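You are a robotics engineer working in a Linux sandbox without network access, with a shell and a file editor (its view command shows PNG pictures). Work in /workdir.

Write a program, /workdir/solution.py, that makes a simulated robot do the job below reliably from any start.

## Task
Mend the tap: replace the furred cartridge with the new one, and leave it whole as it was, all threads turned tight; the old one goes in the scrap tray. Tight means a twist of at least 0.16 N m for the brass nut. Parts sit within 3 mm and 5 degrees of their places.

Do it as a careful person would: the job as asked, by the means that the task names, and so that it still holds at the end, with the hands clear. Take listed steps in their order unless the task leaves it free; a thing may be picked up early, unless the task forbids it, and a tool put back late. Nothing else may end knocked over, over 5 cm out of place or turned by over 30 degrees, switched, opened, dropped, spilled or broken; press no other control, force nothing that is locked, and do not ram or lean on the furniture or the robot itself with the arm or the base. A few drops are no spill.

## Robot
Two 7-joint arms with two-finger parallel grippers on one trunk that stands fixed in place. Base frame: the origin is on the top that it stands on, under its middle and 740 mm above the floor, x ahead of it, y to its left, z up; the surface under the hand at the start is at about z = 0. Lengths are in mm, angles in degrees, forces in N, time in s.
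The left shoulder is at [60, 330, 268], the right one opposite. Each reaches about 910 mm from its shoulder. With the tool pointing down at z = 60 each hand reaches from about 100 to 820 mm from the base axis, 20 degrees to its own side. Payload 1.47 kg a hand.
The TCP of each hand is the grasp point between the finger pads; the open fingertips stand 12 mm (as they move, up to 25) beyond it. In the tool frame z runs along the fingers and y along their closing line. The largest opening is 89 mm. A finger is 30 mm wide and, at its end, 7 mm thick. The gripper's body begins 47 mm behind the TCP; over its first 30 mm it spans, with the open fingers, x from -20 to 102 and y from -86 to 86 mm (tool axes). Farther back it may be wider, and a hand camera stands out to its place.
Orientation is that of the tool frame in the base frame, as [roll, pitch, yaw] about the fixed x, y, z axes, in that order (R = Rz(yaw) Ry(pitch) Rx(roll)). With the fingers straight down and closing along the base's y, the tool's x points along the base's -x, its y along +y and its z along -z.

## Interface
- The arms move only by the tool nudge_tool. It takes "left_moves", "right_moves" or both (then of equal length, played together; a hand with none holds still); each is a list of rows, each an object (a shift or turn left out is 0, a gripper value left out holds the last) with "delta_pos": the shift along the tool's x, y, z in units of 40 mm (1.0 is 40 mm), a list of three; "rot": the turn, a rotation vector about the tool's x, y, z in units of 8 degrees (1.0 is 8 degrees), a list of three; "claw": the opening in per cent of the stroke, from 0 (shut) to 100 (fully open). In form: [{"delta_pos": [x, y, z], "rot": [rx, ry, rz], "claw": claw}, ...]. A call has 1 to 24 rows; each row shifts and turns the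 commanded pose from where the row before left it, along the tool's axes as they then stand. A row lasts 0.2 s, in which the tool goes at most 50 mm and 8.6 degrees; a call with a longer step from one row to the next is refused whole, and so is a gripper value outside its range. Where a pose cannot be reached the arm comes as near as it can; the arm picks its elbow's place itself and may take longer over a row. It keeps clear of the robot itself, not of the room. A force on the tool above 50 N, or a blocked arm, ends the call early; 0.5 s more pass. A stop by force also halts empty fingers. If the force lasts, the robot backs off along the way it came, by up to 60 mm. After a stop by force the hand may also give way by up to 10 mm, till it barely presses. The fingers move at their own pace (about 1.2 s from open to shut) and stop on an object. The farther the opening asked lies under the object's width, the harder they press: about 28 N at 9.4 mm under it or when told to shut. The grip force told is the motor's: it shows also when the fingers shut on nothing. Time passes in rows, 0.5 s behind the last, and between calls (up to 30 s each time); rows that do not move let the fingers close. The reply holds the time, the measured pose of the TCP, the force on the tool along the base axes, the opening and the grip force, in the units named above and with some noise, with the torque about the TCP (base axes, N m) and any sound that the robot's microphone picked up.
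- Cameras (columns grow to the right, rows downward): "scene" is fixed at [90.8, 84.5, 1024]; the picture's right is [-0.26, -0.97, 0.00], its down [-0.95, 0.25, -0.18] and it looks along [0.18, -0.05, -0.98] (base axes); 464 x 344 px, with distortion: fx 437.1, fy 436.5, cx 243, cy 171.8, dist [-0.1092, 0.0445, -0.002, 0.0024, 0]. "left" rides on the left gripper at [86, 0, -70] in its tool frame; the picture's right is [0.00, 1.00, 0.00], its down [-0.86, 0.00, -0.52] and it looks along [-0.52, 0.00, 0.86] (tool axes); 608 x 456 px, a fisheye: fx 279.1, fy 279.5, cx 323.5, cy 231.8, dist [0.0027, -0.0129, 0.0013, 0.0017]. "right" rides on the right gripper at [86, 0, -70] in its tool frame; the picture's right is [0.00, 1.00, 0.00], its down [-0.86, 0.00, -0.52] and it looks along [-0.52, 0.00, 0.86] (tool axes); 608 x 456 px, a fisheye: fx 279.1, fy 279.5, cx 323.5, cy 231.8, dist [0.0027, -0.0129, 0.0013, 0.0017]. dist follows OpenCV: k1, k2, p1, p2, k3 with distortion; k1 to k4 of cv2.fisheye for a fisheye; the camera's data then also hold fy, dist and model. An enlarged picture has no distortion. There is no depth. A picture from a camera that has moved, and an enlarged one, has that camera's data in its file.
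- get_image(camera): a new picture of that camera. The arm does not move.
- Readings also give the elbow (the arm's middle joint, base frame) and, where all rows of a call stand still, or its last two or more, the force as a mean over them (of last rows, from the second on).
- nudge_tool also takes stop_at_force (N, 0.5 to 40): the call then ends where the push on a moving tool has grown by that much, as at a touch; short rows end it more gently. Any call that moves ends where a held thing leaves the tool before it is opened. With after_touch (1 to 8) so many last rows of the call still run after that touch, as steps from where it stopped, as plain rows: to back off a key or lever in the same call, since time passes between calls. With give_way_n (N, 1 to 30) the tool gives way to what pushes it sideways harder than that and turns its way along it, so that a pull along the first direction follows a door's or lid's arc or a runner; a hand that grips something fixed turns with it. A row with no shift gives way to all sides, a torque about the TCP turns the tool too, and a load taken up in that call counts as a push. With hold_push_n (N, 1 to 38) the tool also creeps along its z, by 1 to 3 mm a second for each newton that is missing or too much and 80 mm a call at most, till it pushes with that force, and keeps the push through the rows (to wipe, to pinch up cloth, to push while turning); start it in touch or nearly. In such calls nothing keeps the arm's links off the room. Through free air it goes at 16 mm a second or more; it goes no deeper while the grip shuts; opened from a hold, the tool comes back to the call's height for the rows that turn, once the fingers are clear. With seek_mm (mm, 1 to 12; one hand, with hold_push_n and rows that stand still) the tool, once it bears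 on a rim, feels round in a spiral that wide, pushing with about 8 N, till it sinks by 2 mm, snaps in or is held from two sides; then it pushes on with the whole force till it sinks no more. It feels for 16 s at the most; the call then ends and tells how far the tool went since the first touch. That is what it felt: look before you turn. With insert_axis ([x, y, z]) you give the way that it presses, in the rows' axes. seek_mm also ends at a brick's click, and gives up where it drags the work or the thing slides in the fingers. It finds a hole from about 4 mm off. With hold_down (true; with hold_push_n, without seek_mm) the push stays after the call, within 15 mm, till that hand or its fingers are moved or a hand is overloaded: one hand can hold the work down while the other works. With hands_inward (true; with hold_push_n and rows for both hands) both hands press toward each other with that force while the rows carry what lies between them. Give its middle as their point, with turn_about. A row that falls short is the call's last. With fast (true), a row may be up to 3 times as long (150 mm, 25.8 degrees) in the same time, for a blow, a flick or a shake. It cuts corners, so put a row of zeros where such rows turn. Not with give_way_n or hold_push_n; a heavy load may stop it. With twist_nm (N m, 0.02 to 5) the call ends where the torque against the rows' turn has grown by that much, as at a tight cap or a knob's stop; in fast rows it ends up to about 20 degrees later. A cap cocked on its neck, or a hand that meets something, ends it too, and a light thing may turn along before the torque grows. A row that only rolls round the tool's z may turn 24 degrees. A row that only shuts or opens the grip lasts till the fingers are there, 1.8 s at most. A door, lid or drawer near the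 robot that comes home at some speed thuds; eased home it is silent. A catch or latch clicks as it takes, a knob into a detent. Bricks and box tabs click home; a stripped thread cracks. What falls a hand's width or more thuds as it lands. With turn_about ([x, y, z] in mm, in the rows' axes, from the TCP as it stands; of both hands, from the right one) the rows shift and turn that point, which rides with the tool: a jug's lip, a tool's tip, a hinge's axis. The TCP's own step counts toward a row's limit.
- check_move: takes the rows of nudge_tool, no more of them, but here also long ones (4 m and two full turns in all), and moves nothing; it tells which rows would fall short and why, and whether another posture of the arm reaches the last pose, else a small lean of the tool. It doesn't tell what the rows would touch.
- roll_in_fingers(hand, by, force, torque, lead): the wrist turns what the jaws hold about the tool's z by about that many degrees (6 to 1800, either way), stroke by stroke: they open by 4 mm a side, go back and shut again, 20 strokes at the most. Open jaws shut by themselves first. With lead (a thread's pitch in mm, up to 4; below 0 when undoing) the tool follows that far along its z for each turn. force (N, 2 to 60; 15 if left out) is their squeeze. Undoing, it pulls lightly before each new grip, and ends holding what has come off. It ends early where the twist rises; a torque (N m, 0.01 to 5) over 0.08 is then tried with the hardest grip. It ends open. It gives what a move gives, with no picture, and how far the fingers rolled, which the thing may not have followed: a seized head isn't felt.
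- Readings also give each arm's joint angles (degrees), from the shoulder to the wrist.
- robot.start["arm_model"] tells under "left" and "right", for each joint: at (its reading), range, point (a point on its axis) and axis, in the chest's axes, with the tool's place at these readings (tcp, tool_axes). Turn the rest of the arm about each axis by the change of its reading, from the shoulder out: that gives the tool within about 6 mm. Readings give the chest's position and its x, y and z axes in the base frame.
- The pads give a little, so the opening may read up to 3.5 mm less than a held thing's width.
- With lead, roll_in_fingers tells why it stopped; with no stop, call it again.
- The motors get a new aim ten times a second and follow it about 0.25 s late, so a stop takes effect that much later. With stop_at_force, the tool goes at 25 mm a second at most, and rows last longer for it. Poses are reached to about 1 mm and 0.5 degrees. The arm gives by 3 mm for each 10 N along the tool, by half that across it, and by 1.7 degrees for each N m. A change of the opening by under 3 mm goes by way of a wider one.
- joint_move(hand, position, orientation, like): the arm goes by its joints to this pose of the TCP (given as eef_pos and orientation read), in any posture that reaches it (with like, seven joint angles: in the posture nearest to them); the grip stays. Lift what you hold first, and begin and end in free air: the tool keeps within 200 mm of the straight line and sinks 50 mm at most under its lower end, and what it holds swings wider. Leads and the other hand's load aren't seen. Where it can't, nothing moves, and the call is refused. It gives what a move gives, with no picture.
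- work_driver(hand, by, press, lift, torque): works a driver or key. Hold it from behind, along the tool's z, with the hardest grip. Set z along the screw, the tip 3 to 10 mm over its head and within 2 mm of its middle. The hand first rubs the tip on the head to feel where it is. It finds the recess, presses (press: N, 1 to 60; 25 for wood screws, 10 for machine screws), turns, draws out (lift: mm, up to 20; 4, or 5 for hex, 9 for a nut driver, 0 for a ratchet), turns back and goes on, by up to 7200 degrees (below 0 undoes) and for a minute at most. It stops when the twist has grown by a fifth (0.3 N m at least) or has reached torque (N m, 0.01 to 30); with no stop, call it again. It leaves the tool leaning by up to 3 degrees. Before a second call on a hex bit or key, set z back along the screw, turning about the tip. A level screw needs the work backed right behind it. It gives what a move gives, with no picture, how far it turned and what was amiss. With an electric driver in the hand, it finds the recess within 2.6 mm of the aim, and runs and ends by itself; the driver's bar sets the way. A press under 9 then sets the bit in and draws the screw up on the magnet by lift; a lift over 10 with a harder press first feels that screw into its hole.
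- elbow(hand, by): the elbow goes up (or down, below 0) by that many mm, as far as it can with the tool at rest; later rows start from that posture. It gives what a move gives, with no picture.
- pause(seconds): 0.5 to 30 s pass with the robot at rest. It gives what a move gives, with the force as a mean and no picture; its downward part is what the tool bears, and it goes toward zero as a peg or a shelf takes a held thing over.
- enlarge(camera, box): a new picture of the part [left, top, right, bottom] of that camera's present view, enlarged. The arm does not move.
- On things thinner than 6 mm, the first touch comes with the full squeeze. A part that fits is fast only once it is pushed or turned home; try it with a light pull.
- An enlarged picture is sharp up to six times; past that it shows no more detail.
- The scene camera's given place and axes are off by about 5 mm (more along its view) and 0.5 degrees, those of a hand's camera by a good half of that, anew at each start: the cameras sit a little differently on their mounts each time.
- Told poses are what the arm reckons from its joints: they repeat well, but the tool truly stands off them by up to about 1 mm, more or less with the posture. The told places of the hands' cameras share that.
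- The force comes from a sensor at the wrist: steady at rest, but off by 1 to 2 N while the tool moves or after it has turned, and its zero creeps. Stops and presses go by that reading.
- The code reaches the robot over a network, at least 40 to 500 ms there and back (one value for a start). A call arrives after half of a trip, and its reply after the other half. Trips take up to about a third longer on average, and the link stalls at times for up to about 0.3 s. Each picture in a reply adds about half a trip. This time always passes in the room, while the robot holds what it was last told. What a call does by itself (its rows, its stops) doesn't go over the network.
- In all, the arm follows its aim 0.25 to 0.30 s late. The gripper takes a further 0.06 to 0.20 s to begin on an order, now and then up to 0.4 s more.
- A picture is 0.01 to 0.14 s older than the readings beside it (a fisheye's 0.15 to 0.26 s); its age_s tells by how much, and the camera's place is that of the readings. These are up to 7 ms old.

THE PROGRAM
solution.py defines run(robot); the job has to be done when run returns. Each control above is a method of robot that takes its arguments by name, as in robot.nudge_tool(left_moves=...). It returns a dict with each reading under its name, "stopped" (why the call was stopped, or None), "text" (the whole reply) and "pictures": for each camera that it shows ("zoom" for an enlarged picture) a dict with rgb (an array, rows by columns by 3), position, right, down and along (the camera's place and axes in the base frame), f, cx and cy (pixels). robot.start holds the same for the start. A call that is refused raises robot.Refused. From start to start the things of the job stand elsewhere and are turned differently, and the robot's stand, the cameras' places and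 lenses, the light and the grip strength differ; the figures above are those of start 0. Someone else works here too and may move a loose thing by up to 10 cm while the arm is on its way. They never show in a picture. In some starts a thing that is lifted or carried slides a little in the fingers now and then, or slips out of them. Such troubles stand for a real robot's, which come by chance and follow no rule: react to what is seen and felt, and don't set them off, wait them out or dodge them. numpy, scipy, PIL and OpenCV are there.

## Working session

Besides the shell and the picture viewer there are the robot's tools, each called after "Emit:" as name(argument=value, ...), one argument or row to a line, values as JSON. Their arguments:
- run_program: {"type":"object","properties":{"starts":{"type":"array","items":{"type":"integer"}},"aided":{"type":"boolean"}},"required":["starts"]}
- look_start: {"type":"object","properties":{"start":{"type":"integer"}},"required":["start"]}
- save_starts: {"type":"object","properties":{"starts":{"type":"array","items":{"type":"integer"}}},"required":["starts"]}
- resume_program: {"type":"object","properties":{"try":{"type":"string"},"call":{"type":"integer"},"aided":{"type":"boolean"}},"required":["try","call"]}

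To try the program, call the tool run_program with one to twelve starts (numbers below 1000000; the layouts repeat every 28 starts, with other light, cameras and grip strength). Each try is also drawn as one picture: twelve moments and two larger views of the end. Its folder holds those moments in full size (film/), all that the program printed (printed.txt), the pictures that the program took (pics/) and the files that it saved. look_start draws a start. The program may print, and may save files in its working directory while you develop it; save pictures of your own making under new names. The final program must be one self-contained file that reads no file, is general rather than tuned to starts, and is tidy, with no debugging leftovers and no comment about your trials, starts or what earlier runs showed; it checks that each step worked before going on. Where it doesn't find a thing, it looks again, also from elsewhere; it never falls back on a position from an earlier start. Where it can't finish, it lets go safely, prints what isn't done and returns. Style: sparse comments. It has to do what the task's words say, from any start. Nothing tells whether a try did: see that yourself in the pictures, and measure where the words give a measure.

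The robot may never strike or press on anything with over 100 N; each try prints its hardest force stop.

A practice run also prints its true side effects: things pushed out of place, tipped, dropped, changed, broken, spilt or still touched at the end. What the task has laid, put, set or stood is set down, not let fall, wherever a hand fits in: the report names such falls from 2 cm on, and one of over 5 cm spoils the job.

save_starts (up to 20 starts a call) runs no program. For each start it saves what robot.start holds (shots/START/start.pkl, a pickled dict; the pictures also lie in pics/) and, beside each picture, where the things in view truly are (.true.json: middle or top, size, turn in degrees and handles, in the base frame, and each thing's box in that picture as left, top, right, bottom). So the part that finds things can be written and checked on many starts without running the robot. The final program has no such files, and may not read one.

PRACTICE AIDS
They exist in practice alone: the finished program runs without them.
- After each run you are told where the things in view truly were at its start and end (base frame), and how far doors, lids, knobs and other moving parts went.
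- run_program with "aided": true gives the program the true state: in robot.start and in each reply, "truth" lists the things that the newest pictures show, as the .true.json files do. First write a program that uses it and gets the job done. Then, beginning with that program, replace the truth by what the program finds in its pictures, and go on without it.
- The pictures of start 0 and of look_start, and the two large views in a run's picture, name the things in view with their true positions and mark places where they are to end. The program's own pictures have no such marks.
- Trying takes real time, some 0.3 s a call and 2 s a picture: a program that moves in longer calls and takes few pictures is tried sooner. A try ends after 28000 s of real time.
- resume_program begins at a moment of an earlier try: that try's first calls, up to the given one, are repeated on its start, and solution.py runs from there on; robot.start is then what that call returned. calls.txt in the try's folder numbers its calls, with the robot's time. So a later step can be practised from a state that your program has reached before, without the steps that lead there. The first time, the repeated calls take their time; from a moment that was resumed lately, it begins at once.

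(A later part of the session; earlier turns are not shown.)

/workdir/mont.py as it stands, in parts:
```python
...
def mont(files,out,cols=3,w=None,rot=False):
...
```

```bash
cd /workdir; ls; ls runs src shots; cat src/aided.py
```

```text
__pycache__
exp.py
last.sh
lib.py
mont.py
pics
runs
shots
solution.py
src
start0
v
runs:
002_start0
003_start0
004_start0
005_start0
006_start0
007_start0
008_start0
009_start0
010_start0
011_start0
012_start0
013_start0
014_start2
014_start5
014_start6
014_start8

shots:
0
1
10
11
12
13
2
3
4
5
6
7
8
9

src:
aided.py
import pickle
import cv2
import numpy as np
from scipy.spatial.transform import Rotation
np.set_printoptions(precision=2,suppress=True,linewidth=160)
UP=np.array([0,0,1.])
def turn(v): return Rotation.from_rotvec(np.array(v,float),degrees=True).as_matrix()
def turn_of(R): return Rotation.from_matrix(R).as_rotvec(degrees=True)
def down(yaw): return Rotation.from_euler('xyz',[180,0,180+yaw],degrees=True).as_matrix()
def tip(w): return float(np.interp(w,[0,10,24,35,44,54,70,89],[24.6,25.3,25.3,24.9,23.8,22.4,18.8,12.2]))
def project(c,P):
    d=np.asarray(P,float)-np.array(c['position'])
    x,y,z=d@np.array(c['right']),d@np.array(c['down']),d@np.array(c['along'])
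    if c.get('model')=='fisheye':
        r=np.hypot(x,y)+1e-12;t=np.arctan2(r,z);k=c['dist']
        td=t*(1+k[0]*t**2+k[1]*t**4+k[2]*t**6+k[3]*t**8)
        x,y=x/r*td,y/r*td
    else: x,y=x/z,y/z
    return np.stack([c['cx']+c['f']*x,c['cy']+c.get('fy',c['f'])*y],-1)
TRUTH={};LOG=[]
class Lost(Exception): pass
class Hand:
    def __init__(s,robot,side):
        s.robot,s.side=robot,side; s.read(robot.start); s.resync(); s.lens=robot.start['pictures'][side]; s.held=None
    def read(s,r):
        for t in r.get('truth',[]) or []:
            if 'centre' in t: TRUTH[t['name']]=t
        g=lambda k:r[s.side+'_'+k]
        if s.side+'_eef_pos' not in r: return r
        s.pos=np.array(g('eef_pos'),float);s.rot=Rotation.from_euler('xyz',g('orientation'),degrees=True).as_matrix()
        s.force=np.array(g('contact_force'));s.moment=np.array(g('moment'));s.width=g('width');s.joints=g('joint angles');s.reply=r
        return r
    def resync(s): s.aim,s.aim_rot,s.trust=s.pos.copy(),s.rot.copy(),1
    def play(s,rows,tag='',**k):
        for i in range(0,len(rows),24):
            r=s.read(s.robot.nudge_tool(**{s.side+'_moves':rows[i:i+24]},**k))
            extra=[l[:150] for l in r['text'].split('\n') if not l.startswith(('left_','right_','chest','clock','right joints','left joints'))]
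            print('%6.1f %s %-6s'%(r['clock'],s.side[0],tag),s.pos,'e',s.pos-s.aim,r[s.side+'_orientation'],'F',s.force,'M',s.moment,'w',s.width,'J',[int(j) for j in s.joints],' | '.join(extra))
            if r['stopped']: s.resync();break
        if s.held and abs(s.width-s.held)>4: s.held=None;raise Lost()
        return r['stopped']
    def move(s,pos,rot=None,step=40,opening=None,free=True,**k):
        pos=np.array(pos,float);rot=s.aim_rot if rot is None else rot
        d=pos-s.aim;w=turn_of(s.aim_rot.T@rot)
        n=max(np.linalg.norm(d)/step,np.linalg.norm(w)/8,1e-6)
        if step>6 and n>.3:
            tail=[.4,.15,.04] ;body=max(n-sum(tail),0);m=int(np.ceil(body))
            parts=np.array([body/m]*m+tail if m else tail);parts=parts/parts.sum()
        else:
            m=int(np.ceil(n));parts=np.full(m,1/m)
        rows=[];R=s.aim_rot
        for f in parts:
            rows.append({'delta_pos':(R.T@d*f/40).tolist(),'rot':(w*f/8).tolist()});R=R@turn(w*f)
        if opening is not None: rows[0]['claw']=min(100,opening/.89)
        s.aim,s.aim_rot=pos,rot
        stop=s.play(rows,'move',**k)
        if free and not stop:
            s.trust=min(s.trust+1,4)
            s.aim=s.aim+(s.pos-s.aim)/s.trust;s.aim_rot=s.aim_rot@turn(turn_of(s.aim_rot.T@s.rot)/s.trust)
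        return stop
    def roll(s,deg,rise=0,step=22,**k):
        n=int(np.ceil(abs(deg)/step))
        s.aim=s.aim+UP*rise;s.aim_rot=s.aim_rot@turn([0,0,deg])
        return s.play([{'rot':[0,0,deg/n/8],'delta_pos':[0,0,-rise/n/40]}]*n,'roll',**k)
    def grip(s,mm):
        s.held=None
        s.play([{'claw':min(100,mm/.89)}],'grip')
    def keep(s,tag,pic,r):
        q={k:v for k,v in pic.items() if k!='rgb'};q['png']=cv2.imencode('.png',pic['rgb'][...,::-1])[1]
        LOG.append(dict(tag=tag,pic=q,pos=s.pos,rot=s.rot,width=s.width,truth=r.get('truth'),has=s.side+'_eef_pos' in r))
        print('   PIC',len(LOG)-1,tag,[(t['name'].split()[-1] if 'cartridge' not in t['name'] else t['name'].split()[0],t['centre'],t['yaw'],t['tilt']) for t in r.get('truth',[]) if 'centre' in t and 'leaflet' not in t['name']])
        return pic
    def picture(s,tag):
        r=s.read(s.robot.get_image(camera=s.side));return s.keep(tag,r['pictures'][s.side],r)
    def zoom(s,tag,P,radius):
        c=dict(s.lens,position=s.pos+s.rot@[86,0,-70],right=s.rot@[0,1,0],down=s.rot@[-.856,0,-.517],along=s.rot@[-.517,0,.856])
        u,v=project(c,P);half=np.clip(c['f']*np.arctan(radius/np.linalg.norm(P-c['position'])),40,200)
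        u=np.clip(u,half,608-half);v=np.clip(v,half,456-half)
        r=s.read(s.robot.enlarge(camera=s.side,box=[int(u-half),int(v-half),int(u+half),int(v+half)]))
        return s.keep(tag,r['pictures']['zoom'],r)
PARTS={'lever cap':(24,14,2.5,191),'tap lever':(44,20,2,170.7),'chrome shroud':(54,46,20,123),'brass nut':(48,33,13,127.4),'furred cartridge':(35,84,23,117),'new cartridge':(35,84,23,117)}
def foot(name):
    t=TRUTH[name];c=np.array(t['centre'],float);c[2]-=PARTS[name][1]/2
    if name=='tap lever':
        a=np.radians(t['yaw']);c[:2]+=34*np.array([np.cos(a),np.sin(a)])
    return c
def job(robot):
    L,H=Hand(robot,'left'),Hand(robot,'right')
    L.move([260,540,400],down(0))
    H.move([320,-40,390],down(0)@turn([0,-10,0]))
    H.picture('survey')
    A=foot('lever cap')*[1,1,0];yaw=TRUTH['lever cap']['yaw'];R=down(yaw)
    for dy,z in ((70,300),(-70,300),(-140,270),(0,300)):
        H.move(A+UP*z,down(yaw+dy),opening=60);H.zoom('calib',A+UP*195,75 if dy==0 else 45)
    H.picture('tapwide')
    tray=np.array(TRUTH['scrap tray']['centre']);new=foot('new cartridge');board=TRUTH['blue work board']
    taken=[(A[:2],150),(tray[:2],120),(new[:2],130)]
    a=np.radians(board['yaw']);ax=np.array([[np.cos(a),np.sin(a)],[-np.sin(a),np.cos(a)]])
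    def spot(name):
        best=None
        for x in range(170,440,10):
            for y in range(-380,int(A[1])-165,10):
                p=np.array([x,y]);e=(np.abs(ax@(p-board['centre'][:2]))-[280,130]).max()
                if abs(e)<36 or np.linalg.norm(p-[60,-330])<300: continue
                pts=[p]+([p-ax_t*60] if name=='tap lever' else [])
                if any(np.linalg.norm(q-c)<r for c,r in taken for q in pts): continue
                d=np.linalg.norm(p-A[:2])
                if best is None or d<best[0]: best=(d,np.array([x,y,8. if e<0 else 0.]),pts)
        taken.extend((q,80) for q in best[2]);return best[1]
    ax_t=np.array([np.cos(np.radians(yaw)),np.sin(np.radians(yaw))])
    def hold(name): return PARTS[name][2]+tip(PARTS[name][0])
    def take(name,rot,expect):
        w=PARTS[name][0];g=hold(name)
        for i in range(3):
            H.move([*expect[:2],H.aim[2]],rot,opening=w+20)
            H.move(expect+UP*(g+max(PARTS[name][1]+35-g+25,60)),rot)
            H.zoom('find '+name,expect+UP*PARTS[name][1]*.7,w/2+28)
            p=foot(name)
            if np.linalg.norm(p-expect)<8:break
            print('MOVED',name,p-expect);expect=p;H.move([*H.aim[:2],270])
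        if TRUTH[name]['tilt']>10: raise RuntimeError('tilted')
        if expect[2]>100:p[2]=expect[2]
        H.move(p+UP*g,rot,step=20)
        H.grip(0);H.held=w
        if abs(H.width-w)>4: raise Lost()
    def lift(name,z):
        H.move([*H.aim[:2],H.aim[2]+(8 if name=='lever cap' else 30)],step=2 if name=='lever cap' else 5,free=False)
        H.move([*H.aim[:2],z],step=25)
    def inhand(name):
        H.zoom('held '+name,H.pos+UP*(PARTS[name][1]/2-hold(name)),max(PARTS[name])*0+max(PARTS[name][:2])/2+14)
    def put(name,p,rot):
        H.move([*p[:2],H.aim[2]],rot)
        H.move(p+UP*(hold(name)+50),rot)
        inhand(name)
        H.move(p+UP*(hold(name)+9),rot,step=20)
        H.move(p+UP*(hold(name)-8),step=1.5,stop_at_force=3)
        H.grip(PARTS[name][0]+18)
        H.move([*H.aim[:2],270])
    def retry(f):
        for i in range(3):
            try: return f()
            except Lost:
                print('LOST');H.read(robot.pause(seconds=1));H.picture('lost');H.grip(70);H.move([*H.aim[:2],330]);H.picture('lost')
        raise RuntimeError('lost')
    spots={}
    def remove(name,dest):
        def f():
            p=foot(name) if name in seen else A+UP*PARTS[name][3]
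            seen.add(name)
            take(name,R,p)
            if name=='brass nut' and p[2]>100: undo()
            lift(name,215+hold(name));put(name,dest(),R)
        retry(f)
    seen=set()
    def undo():
        H.grip(62);z=H.aim[2];H.roll(110-H.joints[6])
        for i in range(10):
            H.grip(0);H.roll(-240,1.0);z+=1
            if i>=3:
                keep=H.aim.copy(),H.aim_rot
                if not H.move(H.aim+UP*4,step=1,stop_at_force=4,free=False):
                    H.held=48;print('FREE after',i+1);H.move(H.aim+UP*12,step=3);H.roll(-(H.joints[6]-j0));H.move(H.aim,R);return
                H.move(*keep,step=2,free=False)
            H.grip(62);H.resync();H.move(A+UP*z,step=2);H.roll(240)
    def tighten():
        z=132.5+hold('brass nut')
        H.move(A+UP*z,step=2);H.roll(-130-H.joints[6])
        for i in range(9):
            H.grip(0)
            if i==0: H.move(H.aim-UP*1.2,step=1,free=False)
            stop=H.roll(240,-1,step=10,twist_nm=.07);z-=1
            if stop:
                for k in range(20):
                    H.roll(3,step=1.5)
                    if H.moment[2]>.3: break
                H.grip(62);H.resync();return
            H.grip(62);H.resync();H.move(A+UP*z,step=2);H.roll(-240)
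    j0=H.joints[6]
    for name in ('lever cap','tap lever','chrome shroud','brass nut'):
        spots[name]=spot(name);remove(name,lambda:spots[name])
    def tray_spot():
        H.move([*tray[:2],H.aim[2]]);H.picture('tray');return np.array([*TRUTH['scrap tray']['centre'][:2],TRUTH['scrap tray']['foot_top_z'][0]+4])
    remove('furred cartridge',tray_spot)
    spots['new cartridge']=new
    for name in ('new cartridge','brass nut','chrome shroud','tap lever','lever cap'):
        def f():
            take(name,R if name!='tap lever' else down(TRUTH[name]['yaw']),foot(name) if name+'2' in seen else spots[name]);seen.add(name+'2')
            lift(name,215+hold(name))
            H.move(A+UP*(215+hold(name))+R@[-25,0,0],R)
            inhand(name)
            off=foot(name)-H.pos;print('OFFSET',name,R.T@off,TRUTH[name]['tilt'],TRUTH[name]['yaw']-yaw)
            H.zoom('target '+name,A+UP*(135 if name=='new cartridge' else 185),45)
            goal=A+UP*PARTS[name][3]-off*[1,1,0]+UP*hold(name)
            top=(135 if name=='new cartridge' else 201)+hold(name)+5
            H.move([*goal[:2],H.aim[2]],R,step=10);H.move([*goal[:2],top],R,step=10)
            H.move(goal-UP*5,step=2.5 if name!='lever cap' else 1,stop_at_force=4,free=False)
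            print('SEAT',name,H.pos[2]-goal[2])
            if name=='lever cap':
                H.move(H.aim-UP*8,step=.5,free=False)
            H.grip(PARTS[name][0]+16);H.resync()
            if name=='brass nut': tighten()
            H.move([*H.aim[:2],270],R if name!='brass nut' else None)
            if name=='brass nut': H.roll(j0-H.joints[6])
        retry(f)
    H.move(A+UP*300,R);H.zoom('end',A+UP*195,75)
def run(robot):
    try: job(robot)
    finally: pickle.dump(LOG,open('log.pkl','wb'))
```

```bash
cd /workdir; cat lib.py mont.py last.sh; cat shots/0/pics/000_right.true.json; cat shots/0/pics/000_right.json
```

```text
import numpy as np, cv2, json
from scipy.spatial.transform import Rotation as Rot
np.set_printoptions(precision=2,suppress=True,linewidth=160)
def down(yaw):
    return Rot.from_euler('xyz',[180,0,180+yaw],degrees=True).as_matrix()
def tip(w): return float(np.interp(w,[0,10,24,35,44,54,70,89],[24.6,25.3,25.3,24.9,23.8,22.4,18.8,12.2]))
def rv(v): return Rot.from_rotvec(np.array(v,float),degrees=True).as_matrix()
class Bot:
    def __init__(s,robot):
        s.r=robot; s.last=robot.start; s.truth={}; s.note(robot.start); s.cmd={h:s.pose(h) for h in ('left','right')}
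    def note(s,r):
        if 'right_eef_pos' in r: s.last=r
        for t in r.get('truth',[]) or []:
            if 'centre' in t: s.truth[t['name']]=t
        return r
    def call(s,name,show=True,**k):
        r=s.note(getattr(s.r,name)(**k))
        h=k.get('hand') or ('left' if 'left_moves' in k else 'right')
        if name not in ('pause','get_image','enlarge','check_move') and (name!='nudge_tool' or r['stopped'] or 'hold_push_n' in k or 'give_way_n' in k): s.cmd[h]=s.pose(h)
        if show:
            s.show(name,r,h)
        return r
    def show(s,name,r,h):
        if h+'_eef_pos' not in r: print(name,r['text']);return
        extra=[l for l in r['text'].split('\n') if not l.startswith(('left_','right_','chest','clock','right joints','left joints'))]
        print('%s t=%.1f'%(name,r['clock']),h[0],r[h+'_eef_pos'],r[h+'_orientation'],'F',r[h+'_contact_force'],'M',r[h+'_moment'],'w',r[h+'_width'],'g',r[h+'_grip_force'],'J7',r[h+'_joint angles'][6],' | '.join(extra))
    def pose(s,h):
        return np.array(s.last[h+'_eef_pos'],float),Rot.from_euler('xyz',s.last[h+'_orientation'],degrees=True).as_matrix()
    def rows(s,h,p,R=None,step=40,astep=8,claw=None,start=None):
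        p0,R0=start or s.pose(h)
        if R is None: R=R0
        w=Rot.from_matrix(R0.T@R).as_rotvec(degrees=True); d=np.array(p,float)-p0
        n=max(1,int(np.ceil(max(np.linalg.norm(d)/step,np.linalg.norm(w)/astep))))
        out=[];Rc=R0
        for i in range(n):
            row={'delta_pos':(Rc.T@d/n/40).tolist(),'rot':(w/n/8).tolist()}
            if claw is not None: row['claw']=claw
            out.append(row);Rc=Rc@rv(w/n)
        return out
    def go(s,h,p,R=None,step=40,astep=8,claw=None,**k):
        if R is None: R=s.cmd[h][1]
        rows=s.rows(h,p,R,step,astep,claw,s.cmd[h]); s.cmd[h]=(np.array(p,float),R)
        for i in range(0,len(rows),24):
            r=s.call('nudge_tool',**{h+'_moves':rows[i:i+24]},**k)
            if r['stopped']: break
        return r
    def by(s,h,d,**k):
        return s.go(h,s.cmd[h][0]+np.array(d,float),**k)
    def grip(s,h,mm):
        return s.call('nudge_tool',**{h+'_moves':[{'claw':float(np.clip(mm/89*100,0,100))}]})
    def fine(s,h,p,R=None,**k):
        s.go(h,p,R,**k);R=s.cmd[h][1]
        for i in range(3):
            q,Q=s.pose(h)
            if np.linalg.norm((q-p)*[1,1,.5])<.3 and Rot.from_matrix(Q.T@R).magnitude()<.005: break
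            s.cmd[h]=(q,Q); s.go(h,p,R)
    def pause(s,t=.5): return s.call('pause',seconds=t)
    def tell(s,*names):
        r=s.call('get_image',camera='scene',show=False)
        for t in r['truth']:
            if 'centre' in t and not any(w in t['name'] for w in ('leaflet','board','tray')): print('   T',t['name'],t['centre'],t['size'],t['yaw'],t['tilt'],t['foot_top_z'])
    def zoom(s,h,P,half):
        pic=s.call('get_image',show=False,camera=h)['pictures'][h]
        u,v=project(pic,np.array([P],float))[0]
        H,W=pic['rgb'].shape[:2];u=np.clip(u,half,W-half);v=np.clip(v,half,H-half)
        return s.call('enlarge',show=False,camera=h,box=[int(u-half),int(v-half),int(u+half),int(v+half)])['pictures']['zoom']
def project(c,P):
    d=np.asarray(P,float)-np.array(c['position'])
    x,y,z=d@np.array(c['right']),d@np.array(c['down']),d@np.array(c['along'])
    if c.get('model')=='fisheye':
        r=np.hypot(x,y)+1e-12;t=np.arctan2(r,z);k=c['dist']
        td=t*(1+k[0]*t**2+k[1]*t**4+k[2]*t**6+k[3]*t**8)
        x,y=x/r*td,y/r*td
    else:
        x,y=x/z,y/z
        if c.get('dist') is not None:
            k1,k2,p1,p2,k3=c['dist'];r2=x*x+y*y;g=1+k1*r2+k2*r2**2+k3*r2**3
            x,y=x*g+2*p1*x*y+p2*(r2+2*x*x),y*g+p1*(r2+2*y*y)+2*p2*x*y
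    return np.stack([c['cx']+c['f']*x,c['cy']+c.get('fy',c['f'])*y],-1)
import sys,cv2,numpy as np
def mont(files,out,cols=3,w=None,rot=False):
    ims=[cv2.imread(f) if isinstance(f,str) else f for f in files]
    if rot: ims=[cv2.rotate(i,cv2.ROTATE_180) for i in ims]
    if w: ims=[cv2.resize(i,(w,int(i.shape[0]*w/i.shape[1])),interpolation=cv2.INTER_AREA if w<i.shape[1] else cv2.INTER_CUBIC) for i in ims]
    H=max(i.shape[0] for i in ims);W=max(i.shape[1] for i in ims)
    rows=(len(ims)+cols-1)//cols
    o=np.zeros((rows*H,cols*W,3),np.uint8)
    for k,i in enumerate(ims):
        o[k//cols*H:k//cols*H+i.shape[0],k%cols*W:k%cols*W+i.shape[1]]=i
        if isinstance(files[k],str): cv2.putText(o,'/'.join(files[k].split('/')[-3:]).replace('/pics',''),(k%cols*W+3,k//cols*H+14),0,0.45,(0,255,0),1)
    cv2.imwrite(out,o)
if __name__=='__main__':
    mont(sys.argv[4:],sys.argv[1],int(sys.argv[2]),int(sys.argv[3]) or None)
d=$(ls -d runs/* | sort -V | tail -1); echo $d
python3 mont.py v/a.png ${1:-3} ${2:-500} $d/pics/*zoom.png
tail -3 $d/calls.txt
{"time_s": 0.0, "things": [{"name": "mixer tap", "centre": [321.0, 179.0, 72.0], "size": [245.0, 140.0, 127.0], "yaw": -96.0, "tilt": 0, "foot_top_z": [8.0, 135.0], "box": [356, 40, 532, 155]}, {"name": "new cartridge", "centre": [377.0, -71.0, 50.0], "size": [35.0, 35.0, 84.0], "yaw": 25.0, "tilt": 0, "foot_top_z": [8.0, 92.0], "box": [272, 115, 298, 140]}, {"name": "chrome shroud", "centre": [316.0, 131.0, 146.0], "size": [54.0, 54.0, 46.0], "yaw": -96.0, "tilt": 0, "foot_top_z": [123.0, 169.0], "box": [412, 72, 467, 125]}, {"name": "tap lever", "centre": [319.0, 165.0, 181.0], "size": [112.0, 44.0, 20.0], "yaw": -96.0, "tilt": 1, "foot_top_z": [170.0, 191.0], "box": [430, 78, 523, 134]}, {"name": "lever cap", "centre": [316.0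, 131.0, 198.0], "size": [24.0, 24.0, 14.0], "yaw": -96.0, "tilt": 0, "foot_top_z": [191.0, 205.0], "box": [446, 89, 476, 117]}, {"name": "scrap tray", "top": [267.0, -156.0, 12.0], "size": [79.0, 124.0], "yaw": 79.0}, {"name": "mixer tap leaflet", "centre": [612.0, 118.0, 133.0], "size": [420.0, 193.0, 265.0], "yaw": -91.0, "tilt": 0, "foot_top_z": [0.0, 265.0], "box": [263, 200, 532, 374]}, {"name": "blue work board", "centre": [343.0, 94.0, 4.0], "size": [560.0, 260.0, 8.0], "yaw": -89.0, "tilt": 0, "foot_top_z": [0.0, 8.0], "box": [213, 31, 553, 192]}, {"name": "scrap tray", "centre": [267.0, -156.0, 22.0], "size": [85.0, 130.0, 28.0], "yaw": 79.0, "tilt": 0, "foot_top_z": [8.0, 36.0], "box": [192, 17, 265, 112]}]}{"position": [304.2, -11.0, 468.8], "right": [-0.0022, 1.0, 0.0008], "down": [0.8558, 0.0015, 0.5173], "along": [0.5173, 0.0018, -0.8558], "f": 279.1, "cx": 323.5, "cy": 231.8, "fy": 279.5, "dist": [0.0027, -0.0129, 0.0013, 0.0017], "model": "fisheye", "age_s": 0.241}
```

```bash
cd /workdir; python3 mont.py v/a.png 4 464 $(for i in 0 1 2 3 4 5 6 7 8 9 10 11 12 13; do echo shots/$i/pics/000_scene.png; done); python3 - <<'E'
import pickle,cv2,numpy as np
from mont import mont
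L=pickle.load(open('runs/014_start8/log.pkl','rb'))
print([(i,l['tag']) for i,l in enumerate(L)])
ims=[]
for i,l in enumerate(L):
    im=cv2.imdecode(l['pic']['png'],1); im=cv2.resize(im,(330,int(330*im.shape[0]/im.shape[1])),interpolation=cv2.INTER_AREA);cv2.putText(im,'%d %s'%(i,l['tag']),(3,14),0,.45,(0,255,0),1);ims.append(im)
mont(ims,'v/b.png',6)
E
```

```text
[(0, 'survey'), (1, 'calib'), (2, 'calib'), (3, 'calib'), (4, 'calib'), (5, 'tapwide'), (6, 'find lever cap'), (7, 'held lever cap'), (8, 'find tap lever'), (9, 'held tap lever'), (10, 'find chrome shroud'), (11, 'held chrome shroud'), (12, 'find brass nut'), (13, 'held brass nut'), (14, 'find furred cartridge'), (15, 'tray'), (16, 'held furred cartridge'), (17, 'find new cartridge'), (18, 'held new cartridge'), (19, 'target new cartridge'), (20, 'find brass nut'), (21, 'held brass nut'), (22, 'target brass nut'), (23, 'find chrome shroud'), (24, 'held chrome shroud'), (25, 'target chrome shroud'), (26, 'find tap lever'), (27, 'held tap lever'), (28, 'target tap lever'), (29, 'find lever cap'), (30, 'held lever cap'), (31, 'target lever cap'), (32, 'end')]
```

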